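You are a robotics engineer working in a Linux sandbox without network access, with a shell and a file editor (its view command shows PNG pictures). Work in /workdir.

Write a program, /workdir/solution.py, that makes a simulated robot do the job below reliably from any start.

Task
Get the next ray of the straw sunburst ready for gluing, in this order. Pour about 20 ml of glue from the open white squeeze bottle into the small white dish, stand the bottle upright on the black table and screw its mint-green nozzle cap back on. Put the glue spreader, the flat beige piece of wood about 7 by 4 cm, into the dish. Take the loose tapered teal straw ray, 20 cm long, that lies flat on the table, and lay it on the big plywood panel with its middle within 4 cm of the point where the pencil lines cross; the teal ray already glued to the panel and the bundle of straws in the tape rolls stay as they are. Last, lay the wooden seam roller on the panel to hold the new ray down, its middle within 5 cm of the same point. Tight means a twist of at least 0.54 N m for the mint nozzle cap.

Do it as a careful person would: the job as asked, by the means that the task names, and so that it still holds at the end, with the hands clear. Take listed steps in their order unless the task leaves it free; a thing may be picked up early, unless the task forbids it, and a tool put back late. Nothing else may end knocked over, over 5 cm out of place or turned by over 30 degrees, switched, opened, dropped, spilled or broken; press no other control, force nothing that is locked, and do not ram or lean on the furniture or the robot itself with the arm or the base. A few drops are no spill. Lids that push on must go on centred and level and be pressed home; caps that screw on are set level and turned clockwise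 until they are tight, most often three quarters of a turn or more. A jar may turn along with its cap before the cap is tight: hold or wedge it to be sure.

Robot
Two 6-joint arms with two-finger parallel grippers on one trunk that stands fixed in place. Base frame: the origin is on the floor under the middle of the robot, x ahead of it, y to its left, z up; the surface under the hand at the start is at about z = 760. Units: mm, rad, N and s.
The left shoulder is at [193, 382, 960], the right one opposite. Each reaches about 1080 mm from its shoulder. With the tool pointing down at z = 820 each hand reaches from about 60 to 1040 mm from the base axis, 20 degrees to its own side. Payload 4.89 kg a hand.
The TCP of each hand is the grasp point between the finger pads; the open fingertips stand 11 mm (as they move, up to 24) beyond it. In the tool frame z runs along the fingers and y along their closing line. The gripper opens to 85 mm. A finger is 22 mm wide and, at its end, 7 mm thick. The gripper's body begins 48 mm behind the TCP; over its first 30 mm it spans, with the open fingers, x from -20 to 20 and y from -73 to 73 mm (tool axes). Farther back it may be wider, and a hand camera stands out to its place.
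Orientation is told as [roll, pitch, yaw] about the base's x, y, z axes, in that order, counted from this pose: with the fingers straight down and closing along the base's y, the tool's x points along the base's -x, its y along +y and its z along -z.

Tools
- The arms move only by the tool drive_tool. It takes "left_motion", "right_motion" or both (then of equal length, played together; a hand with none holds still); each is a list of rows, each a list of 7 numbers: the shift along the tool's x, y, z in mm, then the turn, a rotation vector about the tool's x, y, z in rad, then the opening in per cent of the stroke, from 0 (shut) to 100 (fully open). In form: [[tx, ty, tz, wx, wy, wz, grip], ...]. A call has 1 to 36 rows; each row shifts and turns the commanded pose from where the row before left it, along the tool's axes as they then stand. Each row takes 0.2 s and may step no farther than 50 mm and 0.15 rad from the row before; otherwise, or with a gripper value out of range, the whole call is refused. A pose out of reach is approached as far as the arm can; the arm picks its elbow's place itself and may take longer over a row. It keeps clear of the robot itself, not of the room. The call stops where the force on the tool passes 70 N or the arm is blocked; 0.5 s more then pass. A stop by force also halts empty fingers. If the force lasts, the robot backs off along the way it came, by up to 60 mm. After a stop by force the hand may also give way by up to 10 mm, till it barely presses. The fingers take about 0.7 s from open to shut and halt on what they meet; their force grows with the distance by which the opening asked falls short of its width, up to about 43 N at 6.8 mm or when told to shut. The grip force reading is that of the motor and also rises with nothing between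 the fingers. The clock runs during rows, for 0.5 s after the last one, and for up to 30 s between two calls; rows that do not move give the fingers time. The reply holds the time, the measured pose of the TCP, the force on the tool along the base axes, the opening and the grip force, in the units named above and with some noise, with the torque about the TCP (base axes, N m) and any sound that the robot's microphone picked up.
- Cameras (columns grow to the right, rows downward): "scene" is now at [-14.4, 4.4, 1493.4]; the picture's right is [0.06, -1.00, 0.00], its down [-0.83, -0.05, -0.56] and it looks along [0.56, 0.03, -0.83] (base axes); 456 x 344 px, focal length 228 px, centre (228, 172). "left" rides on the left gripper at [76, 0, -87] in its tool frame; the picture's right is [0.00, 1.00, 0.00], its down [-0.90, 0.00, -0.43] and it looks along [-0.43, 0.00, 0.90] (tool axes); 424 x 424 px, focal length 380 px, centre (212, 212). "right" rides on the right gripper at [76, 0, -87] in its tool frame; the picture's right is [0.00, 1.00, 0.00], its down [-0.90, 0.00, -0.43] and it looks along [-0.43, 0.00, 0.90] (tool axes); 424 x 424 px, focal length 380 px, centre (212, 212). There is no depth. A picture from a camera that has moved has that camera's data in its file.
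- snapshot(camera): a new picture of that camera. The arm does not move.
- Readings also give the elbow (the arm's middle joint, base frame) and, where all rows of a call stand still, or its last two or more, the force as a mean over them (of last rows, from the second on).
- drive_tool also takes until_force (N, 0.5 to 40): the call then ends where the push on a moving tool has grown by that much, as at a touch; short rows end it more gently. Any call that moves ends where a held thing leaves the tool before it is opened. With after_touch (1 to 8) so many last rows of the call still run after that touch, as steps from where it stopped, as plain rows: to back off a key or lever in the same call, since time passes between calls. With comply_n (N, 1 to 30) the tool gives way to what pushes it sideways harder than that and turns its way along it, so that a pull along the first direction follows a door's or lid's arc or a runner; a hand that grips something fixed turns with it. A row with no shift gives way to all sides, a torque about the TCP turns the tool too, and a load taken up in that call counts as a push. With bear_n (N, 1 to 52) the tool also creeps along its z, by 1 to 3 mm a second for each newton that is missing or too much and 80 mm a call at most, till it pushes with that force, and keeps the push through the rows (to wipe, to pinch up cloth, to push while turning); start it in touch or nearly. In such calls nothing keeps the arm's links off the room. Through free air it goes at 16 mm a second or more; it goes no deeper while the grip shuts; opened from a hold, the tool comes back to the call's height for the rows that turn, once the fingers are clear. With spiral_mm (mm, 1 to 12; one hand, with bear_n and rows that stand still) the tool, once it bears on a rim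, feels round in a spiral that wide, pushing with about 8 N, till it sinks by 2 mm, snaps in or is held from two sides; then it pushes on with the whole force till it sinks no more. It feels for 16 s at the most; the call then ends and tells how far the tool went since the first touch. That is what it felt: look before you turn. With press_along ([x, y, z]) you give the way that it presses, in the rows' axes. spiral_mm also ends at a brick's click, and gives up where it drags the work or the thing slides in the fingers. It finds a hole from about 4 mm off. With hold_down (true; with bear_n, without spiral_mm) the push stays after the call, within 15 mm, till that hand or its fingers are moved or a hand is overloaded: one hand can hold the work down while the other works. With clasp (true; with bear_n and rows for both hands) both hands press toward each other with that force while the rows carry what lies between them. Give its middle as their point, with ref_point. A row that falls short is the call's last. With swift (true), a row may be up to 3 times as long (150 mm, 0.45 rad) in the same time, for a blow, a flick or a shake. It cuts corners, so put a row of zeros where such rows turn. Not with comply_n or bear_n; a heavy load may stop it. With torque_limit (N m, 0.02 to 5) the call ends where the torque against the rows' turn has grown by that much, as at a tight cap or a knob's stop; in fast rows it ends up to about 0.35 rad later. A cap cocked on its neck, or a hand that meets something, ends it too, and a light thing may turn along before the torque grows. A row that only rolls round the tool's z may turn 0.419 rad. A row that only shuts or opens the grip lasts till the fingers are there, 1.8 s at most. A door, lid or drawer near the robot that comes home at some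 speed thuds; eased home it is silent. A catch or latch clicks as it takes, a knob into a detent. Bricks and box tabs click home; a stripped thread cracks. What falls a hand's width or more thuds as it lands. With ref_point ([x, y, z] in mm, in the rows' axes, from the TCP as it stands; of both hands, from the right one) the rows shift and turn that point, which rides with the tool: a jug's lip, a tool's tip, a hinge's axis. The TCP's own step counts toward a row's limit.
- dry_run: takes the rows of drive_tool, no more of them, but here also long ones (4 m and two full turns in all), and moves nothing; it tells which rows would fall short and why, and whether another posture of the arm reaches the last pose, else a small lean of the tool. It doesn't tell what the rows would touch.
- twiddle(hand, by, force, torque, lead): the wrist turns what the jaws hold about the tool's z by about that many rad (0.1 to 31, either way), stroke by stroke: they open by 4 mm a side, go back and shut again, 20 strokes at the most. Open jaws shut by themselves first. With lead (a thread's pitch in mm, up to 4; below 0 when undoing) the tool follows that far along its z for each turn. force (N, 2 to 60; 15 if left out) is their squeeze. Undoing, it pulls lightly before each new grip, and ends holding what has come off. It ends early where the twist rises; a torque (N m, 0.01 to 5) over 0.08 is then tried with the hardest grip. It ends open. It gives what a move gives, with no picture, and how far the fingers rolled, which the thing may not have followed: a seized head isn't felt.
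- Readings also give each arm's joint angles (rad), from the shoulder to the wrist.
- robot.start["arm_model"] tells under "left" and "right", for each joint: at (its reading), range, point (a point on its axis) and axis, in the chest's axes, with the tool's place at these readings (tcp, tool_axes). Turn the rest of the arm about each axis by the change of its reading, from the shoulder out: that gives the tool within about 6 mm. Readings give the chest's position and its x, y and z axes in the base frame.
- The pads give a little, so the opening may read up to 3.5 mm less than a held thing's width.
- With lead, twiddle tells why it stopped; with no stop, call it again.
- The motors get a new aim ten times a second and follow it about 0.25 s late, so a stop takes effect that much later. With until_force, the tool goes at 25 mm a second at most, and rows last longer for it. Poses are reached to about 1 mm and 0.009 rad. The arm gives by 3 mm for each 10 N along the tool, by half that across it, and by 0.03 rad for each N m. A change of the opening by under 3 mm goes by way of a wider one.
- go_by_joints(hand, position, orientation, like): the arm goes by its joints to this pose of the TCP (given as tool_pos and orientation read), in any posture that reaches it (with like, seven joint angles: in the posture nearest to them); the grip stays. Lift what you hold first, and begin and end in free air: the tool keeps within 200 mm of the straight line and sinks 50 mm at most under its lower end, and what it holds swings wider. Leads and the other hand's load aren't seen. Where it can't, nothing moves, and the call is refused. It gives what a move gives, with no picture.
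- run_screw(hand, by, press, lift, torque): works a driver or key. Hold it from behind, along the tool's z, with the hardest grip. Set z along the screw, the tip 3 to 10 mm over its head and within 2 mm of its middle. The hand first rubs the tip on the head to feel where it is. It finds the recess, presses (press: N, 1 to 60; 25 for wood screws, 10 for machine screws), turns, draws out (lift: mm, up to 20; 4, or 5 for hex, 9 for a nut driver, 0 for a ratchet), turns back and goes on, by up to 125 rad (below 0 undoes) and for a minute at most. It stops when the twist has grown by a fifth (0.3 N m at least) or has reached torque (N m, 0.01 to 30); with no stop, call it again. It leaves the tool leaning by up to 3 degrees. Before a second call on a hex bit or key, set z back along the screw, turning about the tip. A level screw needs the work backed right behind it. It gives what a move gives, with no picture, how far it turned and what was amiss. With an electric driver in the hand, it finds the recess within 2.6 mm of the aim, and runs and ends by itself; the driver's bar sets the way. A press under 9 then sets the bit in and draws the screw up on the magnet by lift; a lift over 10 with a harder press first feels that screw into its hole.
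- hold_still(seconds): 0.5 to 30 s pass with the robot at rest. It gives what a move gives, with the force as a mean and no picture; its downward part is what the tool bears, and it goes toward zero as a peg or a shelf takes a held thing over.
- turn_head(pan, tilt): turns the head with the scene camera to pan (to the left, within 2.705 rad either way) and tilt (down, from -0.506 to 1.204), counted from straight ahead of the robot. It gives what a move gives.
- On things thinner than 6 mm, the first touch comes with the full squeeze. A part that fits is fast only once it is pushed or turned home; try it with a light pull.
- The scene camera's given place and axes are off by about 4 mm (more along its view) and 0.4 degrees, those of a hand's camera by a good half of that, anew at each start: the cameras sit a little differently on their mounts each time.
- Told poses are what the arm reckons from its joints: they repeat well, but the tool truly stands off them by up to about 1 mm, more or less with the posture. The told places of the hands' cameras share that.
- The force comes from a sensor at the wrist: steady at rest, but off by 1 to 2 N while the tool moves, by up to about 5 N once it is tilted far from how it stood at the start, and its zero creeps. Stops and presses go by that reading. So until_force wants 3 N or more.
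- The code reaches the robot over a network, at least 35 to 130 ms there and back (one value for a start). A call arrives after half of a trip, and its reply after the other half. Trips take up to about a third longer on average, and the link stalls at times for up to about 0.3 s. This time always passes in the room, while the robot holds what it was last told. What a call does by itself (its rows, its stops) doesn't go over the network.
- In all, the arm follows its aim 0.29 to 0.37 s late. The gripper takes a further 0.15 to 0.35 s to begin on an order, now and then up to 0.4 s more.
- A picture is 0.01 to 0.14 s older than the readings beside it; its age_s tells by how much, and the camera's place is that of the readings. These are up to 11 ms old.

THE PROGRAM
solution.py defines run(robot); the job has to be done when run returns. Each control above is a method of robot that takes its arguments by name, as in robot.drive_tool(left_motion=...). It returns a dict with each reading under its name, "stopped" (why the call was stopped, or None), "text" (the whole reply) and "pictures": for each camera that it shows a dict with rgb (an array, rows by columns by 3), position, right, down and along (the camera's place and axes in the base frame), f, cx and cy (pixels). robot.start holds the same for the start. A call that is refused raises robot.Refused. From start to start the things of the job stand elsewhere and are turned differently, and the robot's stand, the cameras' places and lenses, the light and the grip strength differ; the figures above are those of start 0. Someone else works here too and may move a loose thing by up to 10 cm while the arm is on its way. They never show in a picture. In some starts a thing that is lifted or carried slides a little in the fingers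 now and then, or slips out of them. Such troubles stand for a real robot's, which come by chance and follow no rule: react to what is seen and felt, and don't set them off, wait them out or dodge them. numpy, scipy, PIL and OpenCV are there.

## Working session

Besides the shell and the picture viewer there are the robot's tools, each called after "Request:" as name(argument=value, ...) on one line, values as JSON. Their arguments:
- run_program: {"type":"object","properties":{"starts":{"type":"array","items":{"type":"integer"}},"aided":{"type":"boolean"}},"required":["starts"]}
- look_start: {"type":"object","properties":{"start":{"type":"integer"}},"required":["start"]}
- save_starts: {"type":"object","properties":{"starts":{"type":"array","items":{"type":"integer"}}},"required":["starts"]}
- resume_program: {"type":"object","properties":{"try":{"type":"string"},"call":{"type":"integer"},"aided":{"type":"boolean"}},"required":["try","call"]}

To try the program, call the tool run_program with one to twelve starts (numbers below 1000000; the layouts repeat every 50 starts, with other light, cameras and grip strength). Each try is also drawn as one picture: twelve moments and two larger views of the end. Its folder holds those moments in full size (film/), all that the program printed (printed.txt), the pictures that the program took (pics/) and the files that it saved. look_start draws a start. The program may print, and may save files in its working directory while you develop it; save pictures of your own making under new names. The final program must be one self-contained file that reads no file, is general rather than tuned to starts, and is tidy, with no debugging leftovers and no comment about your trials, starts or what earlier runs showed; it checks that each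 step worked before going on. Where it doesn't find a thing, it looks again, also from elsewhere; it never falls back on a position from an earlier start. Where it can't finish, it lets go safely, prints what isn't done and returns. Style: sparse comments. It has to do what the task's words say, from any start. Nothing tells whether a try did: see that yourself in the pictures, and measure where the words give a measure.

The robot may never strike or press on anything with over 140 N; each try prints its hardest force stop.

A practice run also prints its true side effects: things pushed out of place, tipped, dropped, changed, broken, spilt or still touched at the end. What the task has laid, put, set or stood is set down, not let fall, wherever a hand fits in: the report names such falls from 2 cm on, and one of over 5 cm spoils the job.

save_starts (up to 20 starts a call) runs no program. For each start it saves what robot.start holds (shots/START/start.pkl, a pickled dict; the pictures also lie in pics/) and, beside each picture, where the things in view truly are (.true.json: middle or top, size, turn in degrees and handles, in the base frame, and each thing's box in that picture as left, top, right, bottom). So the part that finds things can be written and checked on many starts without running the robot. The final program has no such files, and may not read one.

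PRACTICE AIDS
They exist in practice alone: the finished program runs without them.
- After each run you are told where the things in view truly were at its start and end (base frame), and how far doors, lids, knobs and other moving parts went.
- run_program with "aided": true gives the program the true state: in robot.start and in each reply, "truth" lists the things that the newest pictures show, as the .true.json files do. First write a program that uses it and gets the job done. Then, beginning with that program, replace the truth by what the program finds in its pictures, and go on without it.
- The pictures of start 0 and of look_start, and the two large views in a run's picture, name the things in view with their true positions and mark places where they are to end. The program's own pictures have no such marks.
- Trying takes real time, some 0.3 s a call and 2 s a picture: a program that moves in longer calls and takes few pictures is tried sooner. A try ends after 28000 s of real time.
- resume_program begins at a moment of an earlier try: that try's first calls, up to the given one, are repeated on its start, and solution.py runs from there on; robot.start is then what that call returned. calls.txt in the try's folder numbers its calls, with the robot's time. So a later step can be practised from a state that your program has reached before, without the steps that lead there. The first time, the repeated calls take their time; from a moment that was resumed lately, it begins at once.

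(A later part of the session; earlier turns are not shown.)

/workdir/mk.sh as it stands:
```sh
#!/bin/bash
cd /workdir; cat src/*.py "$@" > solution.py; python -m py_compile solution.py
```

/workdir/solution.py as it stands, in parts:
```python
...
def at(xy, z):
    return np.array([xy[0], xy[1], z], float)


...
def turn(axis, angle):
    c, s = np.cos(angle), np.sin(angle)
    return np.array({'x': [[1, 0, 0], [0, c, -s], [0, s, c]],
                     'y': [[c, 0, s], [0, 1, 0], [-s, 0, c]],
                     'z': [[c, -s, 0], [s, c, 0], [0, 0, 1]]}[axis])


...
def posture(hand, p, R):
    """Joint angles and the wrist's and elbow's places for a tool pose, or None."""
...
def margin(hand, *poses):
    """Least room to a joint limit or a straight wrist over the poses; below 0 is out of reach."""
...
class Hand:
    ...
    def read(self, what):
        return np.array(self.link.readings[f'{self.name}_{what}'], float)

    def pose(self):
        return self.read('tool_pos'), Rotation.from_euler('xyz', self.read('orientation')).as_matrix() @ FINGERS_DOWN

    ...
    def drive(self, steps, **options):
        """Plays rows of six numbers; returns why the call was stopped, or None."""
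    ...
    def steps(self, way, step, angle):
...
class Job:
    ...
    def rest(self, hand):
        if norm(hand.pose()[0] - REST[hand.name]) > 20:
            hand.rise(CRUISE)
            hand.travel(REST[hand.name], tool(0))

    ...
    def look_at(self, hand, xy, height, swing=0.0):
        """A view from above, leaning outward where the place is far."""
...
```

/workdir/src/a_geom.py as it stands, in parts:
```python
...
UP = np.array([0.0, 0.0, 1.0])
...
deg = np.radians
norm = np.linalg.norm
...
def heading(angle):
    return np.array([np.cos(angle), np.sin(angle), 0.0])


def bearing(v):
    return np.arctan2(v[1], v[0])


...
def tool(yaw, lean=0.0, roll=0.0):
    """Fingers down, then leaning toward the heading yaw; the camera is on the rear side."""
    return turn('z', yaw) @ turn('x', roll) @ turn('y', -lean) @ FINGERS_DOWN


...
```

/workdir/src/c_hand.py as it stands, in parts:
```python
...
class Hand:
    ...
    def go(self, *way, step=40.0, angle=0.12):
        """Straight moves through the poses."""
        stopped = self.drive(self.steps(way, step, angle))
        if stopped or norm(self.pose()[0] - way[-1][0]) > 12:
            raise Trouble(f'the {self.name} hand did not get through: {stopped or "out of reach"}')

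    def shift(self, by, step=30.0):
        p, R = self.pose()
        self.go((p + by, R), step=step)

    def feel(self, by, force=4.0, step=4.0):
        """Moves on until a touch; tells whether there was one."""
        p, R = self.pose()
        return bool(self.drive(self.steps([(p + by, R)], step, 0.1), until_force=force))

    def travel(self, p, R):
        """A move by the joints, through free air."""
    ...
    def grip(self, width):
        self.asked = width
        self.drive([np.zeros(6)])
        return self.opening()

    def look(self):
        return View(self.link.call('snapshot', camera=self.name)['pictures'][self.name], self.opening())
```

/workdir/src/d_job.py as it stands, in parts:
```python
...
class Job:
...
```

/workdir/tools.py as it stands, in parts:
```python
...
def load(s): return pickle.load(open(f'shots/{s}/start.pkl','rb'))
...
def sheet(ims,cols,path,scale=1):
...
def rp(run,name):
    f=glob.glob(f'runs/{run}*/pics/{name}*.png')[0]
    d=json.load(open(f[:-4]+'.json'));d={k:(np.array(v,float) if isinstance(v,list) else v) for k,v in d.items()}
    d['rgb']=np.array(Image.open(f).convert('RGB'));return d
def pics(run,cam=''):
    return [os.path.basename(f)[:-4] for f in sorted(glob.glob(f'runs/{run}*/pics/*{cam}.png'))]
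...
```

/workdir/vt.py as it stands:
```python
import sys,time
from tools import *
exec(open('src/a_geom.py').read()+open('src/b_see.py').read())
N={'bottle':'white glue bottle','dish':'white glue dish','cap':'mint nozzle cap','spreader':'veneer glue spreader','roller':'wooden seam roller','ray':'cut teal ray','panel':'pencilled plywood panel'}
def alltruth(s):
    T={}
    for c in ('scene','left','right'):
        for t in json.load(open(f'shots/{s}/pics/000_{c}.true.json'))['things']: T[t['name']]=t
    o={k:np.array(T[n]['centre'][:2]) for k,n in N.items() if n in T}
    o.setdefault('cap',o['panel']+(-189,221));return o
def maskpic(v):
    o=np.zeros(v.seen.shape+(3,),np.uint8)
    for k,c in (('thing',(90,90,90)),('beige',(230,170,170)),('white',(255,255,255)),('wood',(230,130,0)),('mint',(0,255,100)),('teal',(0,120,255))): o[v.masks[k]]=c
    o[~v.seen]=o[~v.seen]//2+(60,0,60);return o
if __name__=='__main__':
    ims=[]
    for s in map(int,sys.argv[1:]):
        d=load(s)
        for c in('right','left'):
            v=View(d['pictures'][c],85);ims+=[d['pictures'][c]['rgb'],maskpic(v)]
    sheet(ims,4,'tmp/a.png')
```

View /workdir/tmp/a.png

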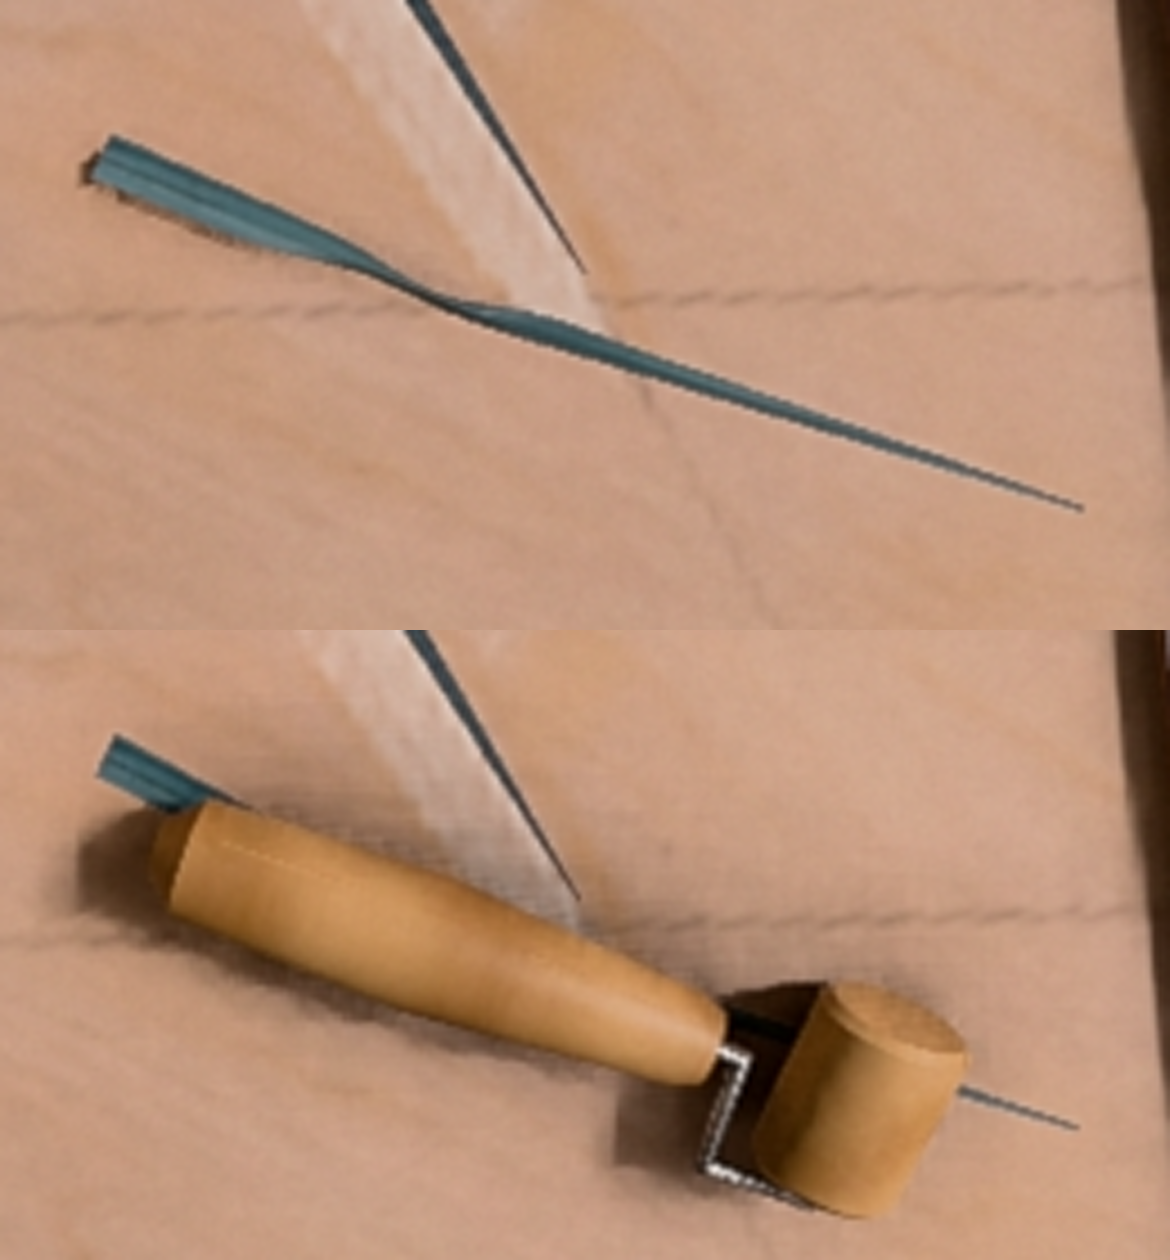

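```bash
cd /workdir
python - <<'E'
from tools import *
t={str(tuple(int(round(x)) for x in load(s)['left_tool_pos'])):s for s in range(50)}
open('which.py','w').write('\n_W=%r\ndef which(robot):\n    p=np.array(robot.start["left_tool_pos"]);return min(_W.items(),key=lambda kv:norm(np.array(eval(kv[0]))-p))[1]\n'%t)
E
cat > t2.py <<'E'
def run(robot):
    j=Job(robot);h=j.right
    d,seq={0:(70,(15,10,6.5,3,0)),1:(14,(15,11,7)),3:(14,(15,11,7,3.5,0)),4:(70,(14,8,4.5)),6:(40,(15,9,5.7,2.5)),7:(110,(14,7,3.3,0))}[which(robot)]
    c=np.array([t for t in robot.start['truth'] if t['name']=='cut teal ray'][0]['own_corners'])
    W=(c[1]+c[2])/2;T=(c[0]+c[3])/2;a=bearing(T-W);G=W+d*heading(a);R=tool(a)
    h.asked=22;h.travel(G+150*UP,R);h.go((G+40*UP,R));h.feel(-30*UP);h.shift(.3*UP)
    for w in seq: h.grip(w)
    h.look()
    h.shift(40*UP,step=10);h.look();h.shift(30*heading(1.57));h.feel(-50*UP,3.5);h.grip(18);h.shift(45*UP,step=15)
    h.asked=85;h.go((W+70*heading(a)+30*heading(1.57)+95*UP,R));h.look()
    h.go((W+70*heading(a)+30*heading(1.57)+60*UP,tool(a+1.57,deg(30))));h.look()
E
./mk.sh dev.py which.py t2.py
```

```text
(no output)
```

Request:
run_program(starts=[0,1,3,4,6,7], aided=true)

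```text
start 0: the program ran to its end; ended at 28 s after 20 calls; force stops 0; side effects: none; picture: runs/012_start0/film.png
truly, at the start (base frame, mm): white glue bottle middle [491.0, 637.0, 833.0], turned 23.0 degrees; white glue dish middle [720.0, 650.0, 774.0], turned 90.0 degrees; black work table top [760.0, 250.0, 760.0], turned 90.0 degrees; veneer glue spreader middle [835.0, 563.0, 762.0], turned 73.0 degrees; cut teal ray middle [600.0, -80.0, 760.0], its own corners [[700.0, -84.0, 760.0], [500.0, -71.0, 760.0], [500.0, -80.0, 760.0], [700.0, -85.0, 760.0]], 100% lying open; pencilled plywood panel middle [699.0, 249.0, 765.0], turned 135.0 degrees; wooden seam roller middle [780.0, 59.0, 773.0], turned 135.0 degrees; veneer slip middle [584.0, 34.0, 760.0], turned 92.0 degrees; press platen middle [585.0, 985.0, 858.0], slid to 0.0 (shut 0.0, open 58.0); seam roller wheel middle [738.0, 8.0, 775.0], turned to -1.4 degrees (shut 0.0, open 360.0); small hammer middle [604.0, -205.0, 771.0], turned 28.0 degrees
truly, at the end (base frame, mm): white glue bottle middle [491.0, 637.0, 833.0], turned 23.0 degrees; white glue dish middle [720.0, 650.0, 774.0], turned 90.0 degrees; black work table top [760.0, 250.0, 760.0], turned 90.0 degrees; veneer glue spreader middle [835.0, 563.0, 762.0], turned 73.0 degrees; cut teal ray middle [600.0, -46.0, 761.0], its own corners [[700.0, -41.0, 761.0], [501.0, -44.0, 760.0], [501.0, -53.0, 760.0], [700.0, -42.0, 760.0]], 100% lying open; pencilled plywood panel middle [699.0, 249.0, 765.0], turned 135.0 degrees; wooden seam roller middle [780.0, 59.0, 773.0], turned 135.0 degrees; veneer slip middle [584.0, 34.0, 760.0], turned 92.0 degrees; seam roller wheel middle [738.0, 8.0, 775.0],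 turned to -1.4 degrees (shut 0.0, open 360.0); small hammer middle [604.0, -205.0, 771.0], turned 28.0 degrees; masking tape roll middle [849.0, -62.0, 814.0], turned -130.0 degrees; masking tape roll middle [851.0, -58.0, 850.0], turned -30.0 degrees; masking tape roll middle [850.0, -60.0, 778.0], turned 130.0 degrees; masking tape roll middle [850.0, -60.0, 886.0], turned 70.0 degrees; long teal straw middle [877.0, -50.0, 884.0], its own corners [[823.0, -42.0, 760.0], [944.0, -67.0, 1001.0], [944.0, -59.0, 1001.0], [823.0, -34.0, 761.0]], 82% lying open; long teal straw middle [875.0, -82.0, 889.0], its own corners [[814.0, -70.0, 761.0], [949.0, -109.0, 1008.0], [952.0, -101.0, 1008.0], [817.0, -62.0, 760.0]], 91% lying open
truly, parts that move: press platen slides from 0 (shut) to 58 (open) mm: 0 at the start, 0 to 0 on the way, 0 at the end; seam roller wheel turns from 0 (shut) to 360 (open) degrees: -1.4 at the start, -1.4 to -1.4 on the way, -1.4 at the end
   [1] truth bottle [491. 637. 833.] 23.0 0 
   [1] truth dish [720. 650. 774.] 90.0 0 
   [1] truth spreader [835. 563. 762.] 73.0 0 
   [1] truth ray [600. -80. 760.] None None 1.0
   [1] truth roller [780.  59. 773.] 135.0 1 
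   [3] STOP stopped in row 7 (right hand): the force on the tool changed by as much as was asked; the commanded pose now lies on the row's line, as far along as t
  [3 t6] right.feel [] -> True [570.2 -78.2 783.9] 22.4
  [5 t8] right.grip [15] -> 15.6 [570.2 -78.1 784.2] 15.6
  [6 t9] right.grip [10] -> 10.3 [570.2 -78.1 784.2] 10.3
  [7 t11] right.grip [6.5] -> 6.8 [570.2 -78.1 784.2] 6.8
  [8 t12] right.grip [3] -> 3.3 [570.2 -78.1 784.3] 3.3
   [9] truth ray [600. -77. 761.] None None 1.0
  [9 t14] right.grip [0] -> 1.1 [570.2 -78.5 784.5] 1.1
   [11] truth ray [600. -76. 797.] None None 1.0
   [13] truth ray [599. -46. 797.] None None 1.0
   [14] STOP stopped in row 13 (right hand): the force on the tool changed by as much as was asked; the commanded pose now lies on the row's line, as far along as 
   [14] truth ray [600. -46. 761.] None None 1.0
  [14 t20] right.feel [3.5] -> True [570.7 -47.9 784.2] 1.1
  [15 t21] right.grip [18] -> 18.5 [570.7 -47.9 784.2] 18.5

start 1: the program ran to its end; ended at 25 s after 18 calls; force stops 0; side effects: none; picture: runs/012_start1/film.png
truly, at the start (base frame, mm): white glue bottle middle [518.0, 602.0, 833.0], turned -37.0 degrees; white glue dish middle [720.0, 650.0, 774.0], turned 90.0 degrees; black work table top [760.0, 250.0, 760.0], turned 90.0 degrees; veneer glue spreader middle [834.0, 580.0, 762.0], turned -140.0 degrees; cut teal ray middle [600.0, -80.0, 760.0], its own corners [[700.0, -84.0, 760.0], [500.0, -71.0, 760.0], [500.0, -80.0, 760.0], [700.0, -85.0, 760.0]], 100% lying open; pencilled plywood panel middle [699.0, 249.0, 765.0], turned 135.0 degrees; wooden seam roller middle [780.0, 59.0, 773.0], turned 135.0 degrees; veneer slip middle [584.0, 34.0, 760.0], turned 92.0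 degrees; seam roller wheel middle [738.0, 8.0, 775.0], turned to -1.4 degrees (shut 0.0, open 360.0); masking tape roll middle [850.0, -60.0, 886.0], turned 70.0 degrees; masking tape roll middle [851.0, -58.0, 850.0], turned -30.0 degrees; mint nozzle cap middle [510.0, 470.0, 786.0], turned 90.0 degrees; long teal straw middle [875.0, -82.0, 889.0], its own corners [[814.0, -70.0, 761.0], [949.0, -109.0, 1008.0], [952.0, -101.0, 1008.0], [817.0, -62.0, 760.0]], 91% lying open; long teal straw middle [884.0, -63.0, 892.0], its own corners [[814.0, -51.0, 760.0], [972.0, -87.0, 1011.0], [974.0, -79.0, 1011.0], [816.0, -43.0, 760.0]], 93% lying open; long teal straw middle [891.0, -75.0, 896.0], its own corners [[813.0, -60.0, 760.0], [997.0, -107.0, 1009.0], [1000.0, -99.0, 1009.0], [815.0, -52.0, 760.0]], 100% lying open; masking tape roll middle [849.0, -62.0, 814.0], turned -130.0 degrees
truly, at the end (base frame, mm): white glue bottle middle [518.0, 602.0, 833.0], turned -37.0 degrees; white glue dish middle [720.0, 650.0, 774.0], turned 90.0 degrees; black work table top [760.0, 250.0, 760.0], turned 90.0 degrees; veneer glue spreader middle [834.0, 580.0, 762.0], turned -140.0 degrees; cut teal ray middle [600.0, -81.0, 760.0], its own corners [[700.0, -85.0, 760.0], [500.0, -71.0, 760.0], [500.0, -80.0, 760.0], [700.0, -86.0, 760.0]], 100% lying open; pencilled plywood panel middle [699.0, 249.0, 765.0], turned 135.0 degrees; wooden seam roller middle [780.0, 59.0, 773.0], turned 135.0 degrees; veneer slip middle [584.0, 34.0, 760.0], turned 92.0 degrees; seam roller wheel middle [738.0, 8.0, 775.0], turned to -1.4 degrees (shut 0.0, open 360.0); small hammer middle [604.0, -205.0, 771.0], turned 28.0 degrees; masking tape roll middle [849.0, -62.0, 814.0],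 turned -130.0 degrees; masking tape roll middle [851.0, -58.0, 850.0], turned -30.0 degrees; masking tape roll middle [850.0, -60.0, 778.0], turned 130.0 degrees; masking tape roll middle [850.0, -60.0, 886.0], turned 70.0 degrees; long teal straw middle [877.0, -50.0, 884.0], its own corners [[823.0, -42.0, 760.0], [944.0, -67.0, 1001.0], [944.0, -59.0, 1001.0], [823.0, -34.0, 761.0]], 82% lying open; long teal straw middle [875.0, -82.0, 889.0], its own corners [[814.0, -70.0, 761.0], [949.0, -109.0, 1008.0], [952.0, -101.0, 1008.0], [817.0, -62.0, 760.0]], 91% lying open
truly, parts that move: seam roller wheel turns from 0 (shut) to 360 (open) degrees: -1.4 at the start, -1.4 to -1.4 on the way, -1.4 at the end
   [1] truth bottle [518. 602. 833.] -37.0 0 
   [1] truth dish [720. 650. 774.] 90.0 0 
   [1] truth spreader [834. 580. 762.] -140.0 0 
   [1] truth ray [600. -80. 760.] None None 1.0
   [1] truth roller [780.  59. 773.] 135.0 1 
   [2] truth cap [510. 470. 786.] 90.0 0 
   [3] STOP stopped in row 7 (right hand): the force on the tool changed by as much as was asked; the commanded pose now lies on the row's line, as far along as t
  [3 t6] right.feel [] -> True [514.4 -75.4 783.8] 22.4
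  [5 t8] right.grip [15] -> 15.5 [514.4 -75.4 784. ] 15.5
  [6 t10] right.grip [11] -> 10.6 [514.3 -76.2 784.2] 10.6
  [7 t11] right.grip [7] -> 7.3 [514.3 -76.1 784.3] 7.3
   [12] STOP stopped in row 13 (right hand): the force on the tool changed by as much as was asked; the commanded pose now lies on the row's line, as far along as 
  [12 t17] right.feel [3.5] -> True [514.  -46.2 784.2] 7.3
  [13 t18] right.grip [18] -> 18.2 [514.  -46.3 784.2] 18.2

start 3: the program ran to its end; ended at 28 s after 20 calls; force stops 0; side effects: none; picture: runs/012_start3/film.png
truly, at the start (base frame, mm): white glue bottle middle [486.0, 466.0, 833.0], turned 22.0 degrees; white glue dish middle [757.0, 577.0, 774.0], turned 76.0 degrees; black work table top [760.0, 150.0, 760.0], turned 90.0 degrees; veneer glue spreader middle [796.0, 457.0, 762.0], turned 150.0 degrees; cut teal ray middle [600.0, -180.0, 760.0], its own corners [[700.0, -184.0, 760.0], [500.0, -171.0, 760.0], [500.0, -180.0, 760.0], [700.0, -185.0, 760.0]], 100% lying open; pencilled plywood panel middle [699.0, 149.0, 765.0], turned 135.0 degrees; wooden seam roller middle [780.0, -41.0, 773.0], turned 135.0 degrees; mint nozzle cap middle [510.0, 370.0, 786.0], turned 90.0 degrees; veneer slip middle [584.0, -66.0, 760.0], turned 92.0 degrees; masking tape roll middle [656.0, 390.0, 814.0], turned -70.0 degrees; red glue brush middle [570.0, 625.0, 764.0], turned 6.0 degrees; straw sliver middle [654.0, 389.0, 787.0], its own corners [[674.0, 356.0, 760.0], [632.0, 418.0, 817.0], [635.0, 420.0, 817.0], [677.0, 358.0, 760.0]], 100% lying open; masking tape roll middle [656.0, 389.0, 778.0], turned 160.0 degrees; seam roller wheel middle [738.0, -92.0, 775.0], turned to -1.4 degrees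 (shut 0.0, open 360.0); straw sliver middle [675.0, 396.0, 761.0], its own corners [[687.0, 374.0, 760.0], [669.0, 420.0, 760.0], [664.0, 418.0, 760.0], [681.0, 372.0, 760.0]], 100% lying open; white straightedge middle [672.0, 280.0, 773.0], turned 90.0 degrees
truly, at the end (base frame, mm): white glue bottle middle [486.0, 466.0, 833.0], turned 22.0 degrees; white glue dish middle [757.0, 577.0, 774.0], turned 76.0 degrees; black work table top [760.0, 150.0, 760.0], turned 90.0 degrees; veneer glue spreader middle [796.0, 457.0, 762.0], turned 150.0 degrees; cut teal ray middle [599.0, -148.0, 761.0], its own corners [[699.0, -149.0, 760.0], [499.0, -146.0, 760.0], [499.0, -148.0, 760.0], [699.0, -150.0, 760.0]], 100% lying open; pencilled plywood panel middle [699.0, 149.0, 765.0], turned 135.0 degrees; wooden seam roller middle [780.0, -41.0, 773.0], turned 135.0 degrees; veneer slip middle [584.0, -66.0, 760.0], turned 92.0 degrees; seam roller wheel middle [738.0, -92.0, 775.0], turned to -1.4 degrees (shut 0.0, open 360.0); small hammer middle [604.0, -305.0, 771.0], turned 28.0 degrees; masking tape roll middle [849.0, -162.0, 814.0], turned -130.0 degrees; masking tape roll middle [851.0, -158.0, 850.0], turned -30.0 degrees; masking tape roll middle [850.0, -160.0, 778.0], turned 130.0 degrees; masking tape roll middle [850.0, -160.0, 886.0], turned 70.0 degrees; mint nozzle cap middle [510.0, 370.0, 786.0], turned 90.0 degrees; long teal straw middle [877.0, -150.0, 884.0], its own corners [[823.0, -142.0, 760.0], [944.0, -167.0, 1001.0], [944.0, -159.0, 1001.0], [823.0, -134.0, 761.0]], 82% lying open
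truly, parts that move: seam roller wheel turns from 0 (shut) to 360 (open) degrees: -1.4 at the start, -1.4 to -1.4 on the way, -1.4 at the end
   [1] truth bottle [486. 466. 833.] 22.0 0 
   [1] truth dish [757. 577. 774.] 76.0 0 
   [1] truth spreader [796. 457. 762.] 150.0 0 
   [1] truth ray [ 600. -180.  760.] None None 1.0
   [1] truth roller [780. -41. 773.] 135.0 1 
   [1] truth cap [510. 370. 786.] 90.0 0 
   [3] STOP stopped in row 7 (right hand): the force on the tool changed by as much as was asked; the commanded pose now lies on the row's line, as far along as t
  [3 t6] right.feel [] -> True [ 513.4 -176.6  784.3] 21.5
  [5 t8] right.grip [15] -> 14.8 [ 513.1 -177.5  784.5] 14.8
  [6 t10] right.grip [11] -> 10.7 [ 513.2 -177.5  784.5] 10.7
  [7 t11] right.grip [7] -> 7.0 [ 513.2 -177.5  784.6] 7.0
   [8] truth ray [ 600. -179.  761.] None None 1.0
  [8 t13] right.grip [3.5] -> 3.3 [ 513.2 -177.5  784.6] 3.3
  [9 t14] right.grip [0] -> 1.1 [ 513.2 -177.5  784.6] 1.1
   [11] truth ray [ 598. -176.  790.] None None 1.0
   [13] truth ray [ 599. -145.  791.] None None 1.0
   [14] STOP stopped in row 13 (right hand): the force on the tool changed by as much as was asked; the commanded pose now lies on the row's line, as far along as 
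   [14] truth ray [ 599. -147.  761.] None None 1.0
  [14 t20] right.feel [3.5] -> True [ 512.7 -146.6  784.4] 1.1
  [15 t21] right.grip [18] -> 18.5 [ 512.6 -146.6  784.5] 18.5

start 4: the program ran to its end; ended at 26 s after 18 calls; force stops 0; side effects: none; picture: runs/012_start4/film.png
truly, at the start (base frame, mm): white glue bottle middle [561.0, 575.0, 833.0], turned -158.0 degrees; white glue dish middle [678.0, 570.0, 774.0], turned 95.0 degrees; black work table top [760.0, 200.0, 760.0], turned 90.0 degrees; veneer glue spreader middle [848.0, 514.0, 762.0], turned 88.0 degrees; cut teal ray middle [600.0, -130.0, 760.0], its own corners [[700.0, -134.0, 760.0], [500.0, -121.0, 760.0], [500.0, -130.0, 760.0], [700.0, -135.0, 760.0]], 100% lying open; pencilled plywood panel middle [699.0, 199.0, 765.0], turned 135.0 degrees; wooden seam roller middle [780.0, 9.0, 773.0], turned 135.0 degrees; masking tape roll middle [656.0, 440.0, 814.0], turned -70.0 degrees; straw sliver middle [654.0, 439.0, 787.0], its own corners [[674.0, 406.0, 760.0], [632.0, 468.0, 817.0], [635.0, 470.0, 817.0], [677.0, 408.0, 760.0]], 100% lying open; mint nozzle cap middle [510.0, 420.0, 786.0], turned 90.0 degrees; masking tape roll middle [656.0, 439.0, 778.0], turned 160.0 degrees; straw sliver middle [675.0, 446.0, 761.0], its own corners [[687.0, 424.0, 760.0], [669.0, 470.0, 760.0], [664.0, 468.0, 760.0], [681.0, 422.0, 760.0]], 100% lying open; red glue brush middle [570.0, 675.0, 764.0], turned 6.0 degrees; veneer slip middle [584.0, -16.0, 760.0], turned 92.0 degrees; white straightedge middle [672.0, 330.0, 773.0], turned 90.0 degrees; seam roller wheel middle [738.0, -42.0, 775.0], turned to -1.4 degrees (shut 0.0, open 360.0)
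truly, at the end (base frame, mm): white glue bottle middle [561.0, 575.0, 833.0], turned -158.0 degrees; white glue dish middle [678.0, 570.0, 774.0], turned 95.0 degrees; black work table top [760.0, 200.0, 760.0], turned 90.0 degrees; veneer glue spreader middle [848.0, 514.0, 762.0], turned 88.0 degrees; cut teal ray middle [600.0, -126.0, 761.0], its own corners [[700.0, -120.0, 761.0], [500.0, -125.0, 760.0], [501.0, -134.0, 760.0], [700.0, -121.0, 760.0]], 100% lying open; pencilled plywood panel middle [699.0, 199.0, 765.0], turned 135.0 degrees; wooden seam roller middle [780.0, 9.0, 773.0], turned 135.0 degrees; veneer slip middle [584.0, -16.0, 760.0], turned 92.0 degrees; seam roller wheel middle [738.0, -42.0, 775.0], turned to -1.4 degrees (shut 0.0, open 360.0); small hammer middle [604.0, -255.0, 771.0], turned 28.0 degrees; masking tape roll middle [849.0, -112.0, 814.0], turned -130.0 degrees; masking tape roll middle [851.0, -108.0, 850.0], turned -30.0 degrees; masking tape roll middle [850.0, -110.0, 778.0], turned 130.0 degrees; masking tape roll middle [850.0, -110.0, 886.0], turned 70.0 degrees; masking tape roll middle [656.0, 440.0, 814.0], turned -70.0 degrees; straw sliver middle [654.0, 439.0, 787.0], its own corners [[674.0, 406.0, 760.0], [632.0, 468.0, 817.0], [635.0, 470.0, 817.0], [677.0, 408.0, 760.0]], 100% lying open
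truly, parts that move: seam roller wheel turns from 0 (shut) to 360 (open) degrees: -1.4 at the start, -1.4 to -1.4 on the way, -1.4 at the end
   [1] truth bottle [561. 575. 833.] -158.0 0 
   [1] truth dish [678. 570. 774.] 95.0 0 
   [1] truth spreader [848. 514. 762.] 88.0 0 
   [1] truth ray [ 600. -130.  760.] None None 1.0
   [1] truth roller [780.   9. 773.] 135.0 1 
   [3] STOP stopped in row 7 (right hand): the force on the tool changed by as much as was asked; the commanded pose now lies on the row's line, as far along as t
  [3 t6] right.feel [] -> True [ 570.8 -128.3  783.8] 22.3
  [5 t8] right.grip [14] -> 14.5 [ 570.7 -128.3  784.1] 14.5
  [6 t10] right.grip [8] -> 8.5 [ 570.7 -128.2  784.1] 8.5
   [7] STOP stopped in row 1 (right hand): the held thing left the tool; the commanded pose is now the measured one
   [7] truth ray [ 600. -126.  761.] None None 1.0
  [7 t12] right.grip [4.5] -> 5.3 [ 570.8 -128.2  784.3] 5.3
   [8] truth cap [510. 420. 786.] 90.0 0 
   [12] STOP stopped in row 13 (right hand): the force on the tool changed by as much as was asked; the commanded pose now lies on the row's line, as far along as 
  [12 t18] right.feel [3.5] -> True [570.7 -98.4 784.1] 5.3
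  [13 t19] right.grip [18] -> 17.9 [570.6 -98.4 784.1] 17.9

start 6: the program ran to its end; ended at 26 s after 19 calls; force stops 0; side effects: none; picture: runs/012_start6/film.png
truly, at the start (base frame, mm): white glue bottle middle [500.0, 644.0, 833.0], turned 24.0 degrees; white glue dish middle [667.0, 639.0, 774.0], turned 1.0 degrees; black work table top [760.0, 250.0, 760.0], turned 90.0 degrees; veneer glue spreader middle [819.0, 582.0, 762.0], turned -164.0 degrees; cut teal ray middle [600.0, -80.0, 760.0], its own corners [[700.0, -84.0, 760.0], [500.0, -71.0, 760.0], [500.0, -80.0, 760.0], [700.0, -85.0, 760.0]], 100% lying open; pencilled plywood panel middle [699.0, 249.0, 765.0], turned 135.0 degrees; wooden seam roller middle [780.0, 59.0, 773.0], turned 135.0 degrees; mint nozzle cap middle [510.0, 470.0, 786.0], turned 90.0 degrees; masking tape roll middle [656.0, 490.0, 814.0], turned -70.0 degrees; straw sliver middle [654.0, 489.0, 787.0], its own corners [[674.0, 456.0, 760.0], [632.0, 518.0, 817.0], [635.0, 520.0, 817.0], [677.0, 458.0, 760.0]], 100% lying open; masking tape roll middle [656.0, 489.0, 778.0], turned 160.0 degrees; straw sliver middle [675.0, 496.0, 761.0], its own corners [[687.0, 474.0, 760.0], [669.0, 520.0, 760.0], [664.0, 518.0, 760.0], [681.0, 472.0, 760.0]], 100% lying open; white straightedge middle [672.0, 380.0, 773.0], turned 90.0 degrees; veneer slip middle [584.0, 34.0, 760.0], turned 92.0 degrees; red glue brush middle [570.0, 725.0, 764.0], turned 6.0 degrees; seam roller wheel middle [738.0, 8.0, 775.0], turned to -1.4 degrees (shut 0.0, open 360.0)
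truly, at the end (base frame, mm): white glue bottle middle [500.0, 644.0, 833.0], turned 24.0 degrees; white glue dish middle [667.0, 639.0, 774.0], turned 1.0 degrees; black work table top [760.0, 250.0, 760.0], turned 90.0 degrees; veneer glue spreader middle [819.0, 582.0, 762.0], turned -164.0 degrees; cut teal ray middle [600.0, -52.0, 761.0], its own corners [[699.0, -58.0, 760.0], [501.0, -41.0, 761.0], [500.0, -49.0, 761.0], [699.0, -60.0, 760.0]], 100% lying open; pencilled plywood panel middle [699.0, 249.0, 765.0], turned 135.0 degrees; wooden seam roller middle [780.0, 59.0, 773.0], turned 135.0 degrees; veneer slip middle [584.0, 34.0, 760.0], turned 92.0 degrees; seam roller wheel middle [738.0, 8.0, 775.0], turned to -1.4 degrees (shut 0.0, open 360.0); small hammer middle [604.0, -205.0, 771.0], turned 28.0 degrees; masking tape roll middle [849.0, -62.0, 814.0], turned -130.0 degrees; masking tape roll middle [851.0, -58.0, 850.0], turned -30.0 degrees; masking tape roll middle [850.0, -60.0, 778.0], turned 130.0 degrees; masking tape roll middle [850.0, -60.0, 886.0], turned 70.0 degrees; mint nozzle cap middle [510.0, 470.0, 786.0], turned 90.0 degrees; long teal straw middle [877.0, -50.0, 884.0], its own corners [[823.0, -42.0, 760.0], [944.0, -67.0, 1001.0], [944.0, -59.0, 1001.0], [823.0, -34.0, 761.0]], 82% lying open
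truly, parts that move: seam roller wheel turns from 0 (shut) to 360 (open) degrees: -1.4 at the start, -1.4 to -1.4 on the way, -1.4 at the end
   [1] truth bottle [500. 644. 833.] 24.0 0 
   [1] truth dish [667. 639. 774.] 1.0 0 
   [1] truth spreader [819. 582. 762.] -164.0 0 
   [1] truth ray [600. -80. 760.] None None 1.0
   [1] truth roller [780.  59. 773.] 135.0 1 
   [1] truth cap [510. 470. 786.] 90.0 0 
   [3] STOP stopped in row 7 (right hand): the force on the tool changed by as much as was asked; the commanded pose now lies on the row's line, as far along as t
  [3 t5] right.feel [] -> True [539.4 -77.1 783.2] 22.4
  [5 t8] right.grip [15] -> 15.1 [539.4 -77.1 783.4] 15.1
  [6 t9] right.grip [9] -> 9.2 [539.4 -77.1 783.4] 9.2
   [7] truth ray [599. -84. 761.] None None 1.0
  [7 t11] right.grip [5.7] -> 1.7 [539.4 -77.1 783.7] 1.7
   [8] truth ray [599. -87. 761.] None None 1.0
  [8 t13] right.grip [2.5] -> 1.7 [539.5 -77.1 783.7] 1.7
   [10] truth ray [599. -80. 797.] None None 1.0
   [12] truth ray [599. -50. 797.] None None 1.0
   [13] STOP stopped in row 13 (right hand): the force on the tool changed by as much as was asked; the commanded pose now lies on the row's line, as far along as 
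   [13] truth ray [600. -51. 761.] None None 1.0
  [13 t18] right.feel [3.5] -> True [539.2 -47.5 783.1] 2.5
  [14 t20] right.grip [18] -> 17.9 [539.1 -47.6 783.2] 17.9

start 7: the program ran to its end; ended at 27 s after 19 calls; force stops 0; side effects: none; picture: runs/012_start7/film.png
truly, at the start (base frame, mm): white glue bottle middle [521.0, 593.0, 833.0], turned -158.0 degrees; white glue dish middle [706.0, 591.0, 774.0], turned 174.0 degrees; black work table top [760.0, 200.0, 760.0], turned 90.0 degrees; veneer glue spreader middle [821.0, 500.0, 762.0], turned -128.0 degrees; cut teal ray middle [600.0, -130.0, 760.0], its own corners [[700.0, -134.0, 760.0], [500.0, -121.0, 760.0], [500.0, -130.0, 760.0], [700.0, -135.0, 760.0]], 100% lying open; pencilled plywood panel middle [699.0, 199.0, 765.0], turned 135.0 degrees; wooden seam roller middle [780.0, 9.0, 773.0], turned 135.0 degrees; mint nozzle cap middle [510.0, 420.0, 786.0], turned 90.0 degrees; red glue brush middle [570.0, 675.0, 764.0], turned 6.0 degrees; masking tape roll middle [656.0, 440.0, 814.0], turned -70.0 degrees; masking tape roll middle [656.0, 439.0, 778.0], turned 160.0 degrees; veneer slip middle [584.0, -16.0, 760.0], turned 92.0 degrees; press hand wheel middle [591.0, 935.0, 1016.0], turned to 0.0 degrees (shut 0.0, open 2088.0); white straightedge middle [672.0, 330.0, 773.0], turned 90.0 degrees
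truly, at the end (base frame, mm): white glue bottle middle [521.0, 593.0, 833.0], turned -158.0 degrees; white glue dish middle [706.0, 591.0, 774.0], turned 174.0 degrees; black work table top [760.0, 200.0, 760.0], turned 90.0 degrees; veneer glue spreader middle [821.0, 500.0, 762.0], turned -128.0 degrees; cut teal ray middle [600.0, -100.0, 761.0], its own corners [[700.0, -109.0, 761.0], [501.0, -85.0, 760.0], [500.0, -94.0, 760.0], [699.0, -110.0, 760.0]], 100% lying open; pencilled plywood panel middle [699.0, 199.0, 765.0], turned 135.0 degrees; wooden seam roller middle [780.0, 9.0, 773.0], turned 135.0 degrees; veneer slip middle [584.0, -16.0, 760.0], turned 92.0 degrees; seam roller wheel middle [738.0, -42.0, 775.0], turned to -1.4 degrees (shut 0.0, open 360.0); small hammer middle [604.0, -255.0, 771.0], turned 28.0 degrees; masking tape roll middle [849.0, -112.0, 814.0], turned -130.0 degrees; masking tape roll middle [851.0, -108.0, 850.0], turned -30.0 degrees; masking tape roll middle [850.0, -110.0, 778.0], turned 130.0 degrees; masking tape roll middle [850.0, -110.0, 886.0], turned 70.0 degrees; long teal straw middle [877.0, -100.0, 884.0], its own corners [[823.0, -92.0, 760.0], [944.0, -117.0, 1001.0], [944.0, -109.0, 1001.0], [823.0, -84.0, 761.0]], 82% lying open; long teal straw middle [875.0, -132.0, 889.0], its own corners [[814.0, -120.0, 761.0], [949.0, -159.0, 1008.0], [952.0, -151.0, 1008.0], [817.0, -112.0, 760.0]], 91% lying open
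truly, parts that move: press hand wheel turns from 0 (shut) to 2088 (open) degrees: 0 at the start, 0 to 0 on the way, 0 at the end; seam roller wheel turns from 0 (shut) to 360 (open) degrees: -1.4 at the start, -1.4 to -1.4 on the way, -1.4 at the end
   [1] truth bottle [521. 593. 833.] -158.0 0 
   [1] truth dish [706. 591. 774.] 174.0 0 
   [1] truth spreader [821. 500. 762.] -128.0 0 
   [1] truth ray [ 600. -130.  760.] None None 1.0
   [1] truth roller [780.   9. 773.] 135.0 1 
   [3] STOP stopped in row 6 (right hand): the force on the tool changed by as much as was asked; the commanded pose now lies on the row's line, as far along as t
  [3 t6] right.feel [] -> True [ 609.8 -130.5  784.1] 21.4
  [5 t8] right.grip [14] -> 13.7 [ 609.8 -130.4  784.3] 13.7
  [6 t9] right.grip [7] -> 7.0 [ 609.8 -130.4  784.3] 7.0
  [7 t11] right.grip [3.3] -> 3.1 [ 609.8 -130.5  784.5] 3.1
  [8 t13] right.grip [0] -> 0.8 [ 609.7 -130.5  784.9] 0.8
   [10] truth ray [ 600. -129.  799.] None None 1.0
   [12] truth ray [ 599. -100.  796.] None None 1.0
   [13] STOP stopped in row 13 (right hand): the force on the tool changed by as much as was asked; the commanded pose now lies on the row's line, as far along as 
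   [13] truth ray [ 600. -100.  761.] None None 1.0
  [13 t19] right.feel [3.5] -> True [ 609.8 -100.6  784.9] 0.8
  [14 t20] right.grip [18] -> 17.6 [ 609.7 -100.6  784.9] 17.6
```

```bash
cd /workdir
python -c "
from vt import *
ims=[]
for s in (0,3,4,6,7):
    r=f'012_start{s}';ns=pics(r,'right')[1:]
    ims+=[rp(r,n)['rgb'][:,112:312] for n in ns[:3]]+[np.ascontiguousarray(np.rot90(rp(r,ns[3])['rgb'][130:330]))]
sheet(ims,8,'tmp/a.png',1.1)"
```

```text
(no output)
```

View /workdir/tmp/a.png

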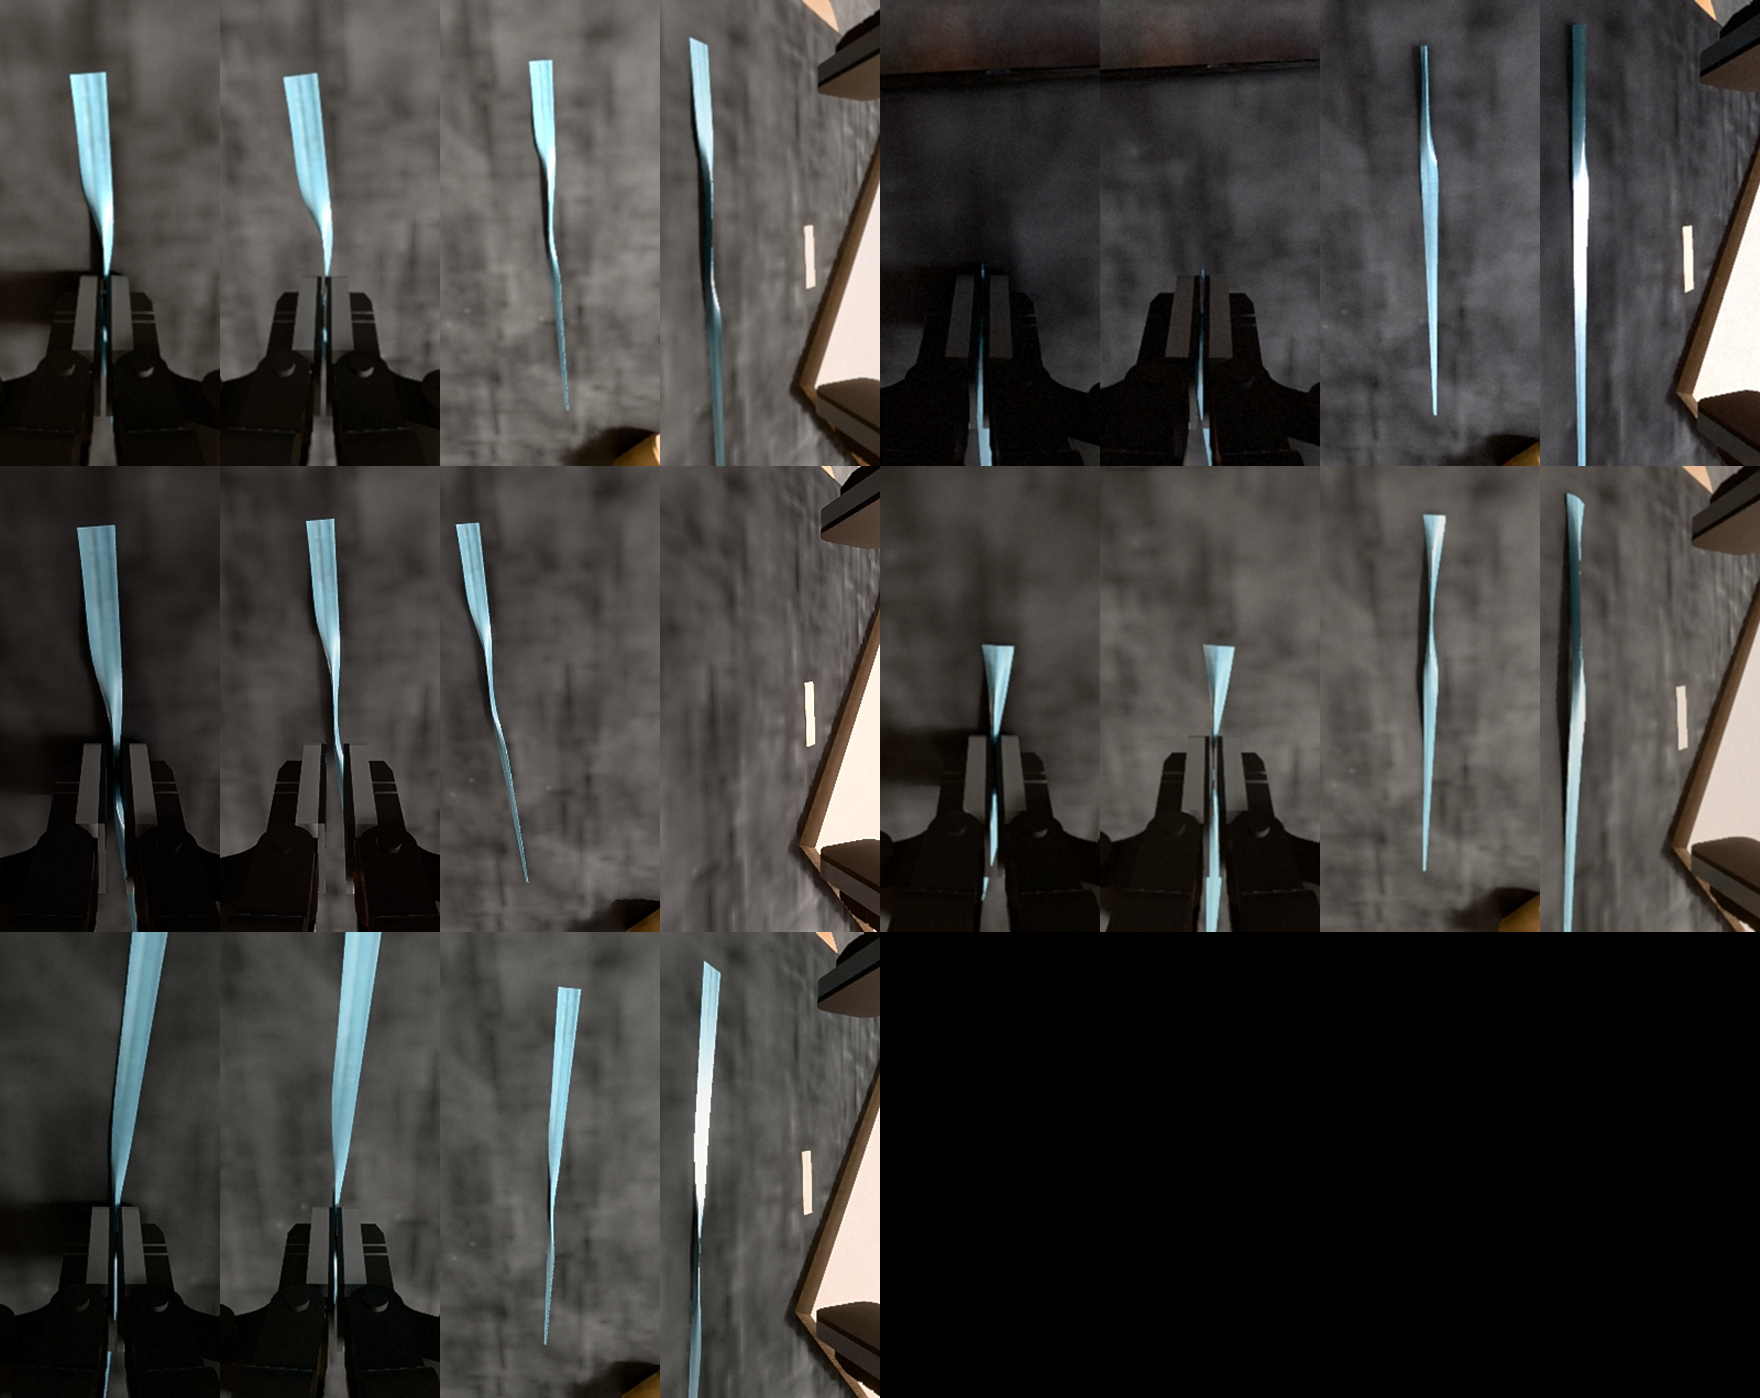

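```bash
cd /workdir
cat > t3.py <<'E'
def flat_pose(G,a,roll,skew=deg(30)):
    R=tool(a,skew,roll);return G-17*R[:,2],R
def run(robot):
    j=Job(robot);h=j.right;j.rest(j.left)
    def cor():
        r=robot.snapshot(camera='right');t=[t for t in r['truth'] if t['name']=='cut teal ray']
        if t: print('  corners',t[0]['own_corners'],t[0]['centre']);return np.array(t[0]['own_corners'])
    T0={t['name']:t for t in robot.start['truth']};edge=T0['black work table']['top'][0]-290
    c=np.array(T0['cut teal ray']['own_corners'])
    W=(c[1]+c[2])/2;T=(c[0]+c[3])/2;a=bearing(T-W);G=W+75*heading(a);R=tool(a)
    h.asked=0;h.travel(G+150*UP,R);h.go((G+40*UP,R));h.feel(-30*UP)
    d=W[0]-edge+45
    print(h.drive(h.steps([(h.pose()[0]-d*heading(a),R)],6,.1),bear_n=4),h.pose()[0],h.read('wrist_force'))
    h.asked=0;h.shift(20*UP);h.asked=85;h.shift(100*UP);c=cor()
    W=(c[1]+c[2])/2;T=(c[0]+c[3])/2;a=bearing(T-W);G=at(W+18*heading(a),760)
    p,R=flat_pose(G,a,deg(90));print(R[:,2],R[:,0],posture('right',p,R)[0])
    h.asked=30;h.travel(p-70*R[:,2]+120*UP,R);h.go((p-70*R[:,2],R));cor()
    h.go((p,R),step=12);cor()
    h.grip(0);cor()
    h.shift(35*UP,step=8);cor()
    way=[flat_pose(G+(45*UP)+np.array([0,0,0.]),a,deg(r)) for r in (90,75,60,45,25)]
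    h.go(*way,angle=.08);cor()
    goal=at(T0['pencilled plywood panel']['centre'],769)+14*heading(deg(-45))-70*heading(deg(45))
    h.go(flat_pose(goal+40*UP,deg(45),deg(25)),step=20,angle=.08);cor()
    h.feel(-50*UP,3.5);cor();h.grip(14);cor()
    h.shift(-50*h.pose()[1][:,2],step=10);h.asked=85;h.shift(60*UP);cor()
    j.look_at(h,goal[:2]+50,130);cor()
E
./mk.sh dev.py which.py t3.py; python - <<'E'
exec(open('/workdir/solution.py').read())
for G in ([443,-76,760],[393,-176,760],[493,-76,760]):
  for r in (90,60,25):
    p,R=flat_pose(np.array(G,float),0,deg(r));f=posture('right',p,R);print(r,R[:,2],f[0],np.round(f[1][:2]))
E
```

```text
90 [ 0.5   0.87 -0.  ] [-0.06  1.45  2.15 -1.11  0.47  1.57] [[ 314. -300.  660.]
 [ 306. -434.  660.]]
60 [ 0.5   0.75 -0.43] [0.06 1.14 2.5  4.53 0.77 0.77] [[ 251. -274.  794.]
 [ 260. -408.  794.]]
25 [ 0.5   0.37 -0.78] [0.39 0.67 2.51 3.83 1.42 0.56] [[ 240. -201.  902.]
 [ 291. -325.  902.]]
90 [ 0.5   0.87 -0.  ] [-0.62  0.97  2.69  2.1   0.09 -1.57] [[ 263. -400.  860.]
 [ 186. -509.  860.]]
60 [ 0.5   0.75 -0.43] [-0.45  1.46  2.83  4.56  0.47  0.02] [[ 177. -328.  845.]
 [ 118. -448.  845.]]
25 [ 0.5   0.37 -0.78] [0.07 0.78 2.8  4.18 1.24 0.29] [[ 181. -277.  908.]
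 [ 190. -410.  908.]]
90 [ 0.5   0.87 -0.  ] [-0.05  1.4   2.06 -1.26  0.48  1.57] [[ 364. -300.  660.]
 [ 357. -434.  660.]]
60 [ 0.5   0.75 -0.43] [0.05 1.06 2.4  4.36 0.76 0.76] [[ 301. -273.  794.]
 [ 308. -407.  794.]]
25 [ 0.5   0.37 -0.78] [0.34 0.67 2.41 3.72 1.39 0.52] [[ 288. -197.  903.]
 [ 333. -324.  903.]]
```

```bash
cd /workdir; python - <<'E'
exec(open('/workdir/solution.py').read())
for hand in('left','right'):
 for side in(1,-1):
  for sk in (30,40,50,60,75):
   for fl in (0,np.pi):
    o=[]
    for roll in (90,80):
     ms=[]
     for G in [(x,y,760) for x in(393,443,493) for y in(-76,-176)]:
      G=np.array(G,float);R=tool(0,deg(sk),side*deg(roll))@turn('z',fl);p=G-17*R[:,2]
      ms.append(margin(hand,(p,R),(p-60*R[:,2],R),(p+40*UP,R)))
     o.append(round(min(ms),2))
    if max(o)>0.1:
      f=posture(hand,p,R);print(hand,side,sk,int(fl),o,f[0],np.round(f[1][:2]).tolist())
E
```

```text
(no output)
```

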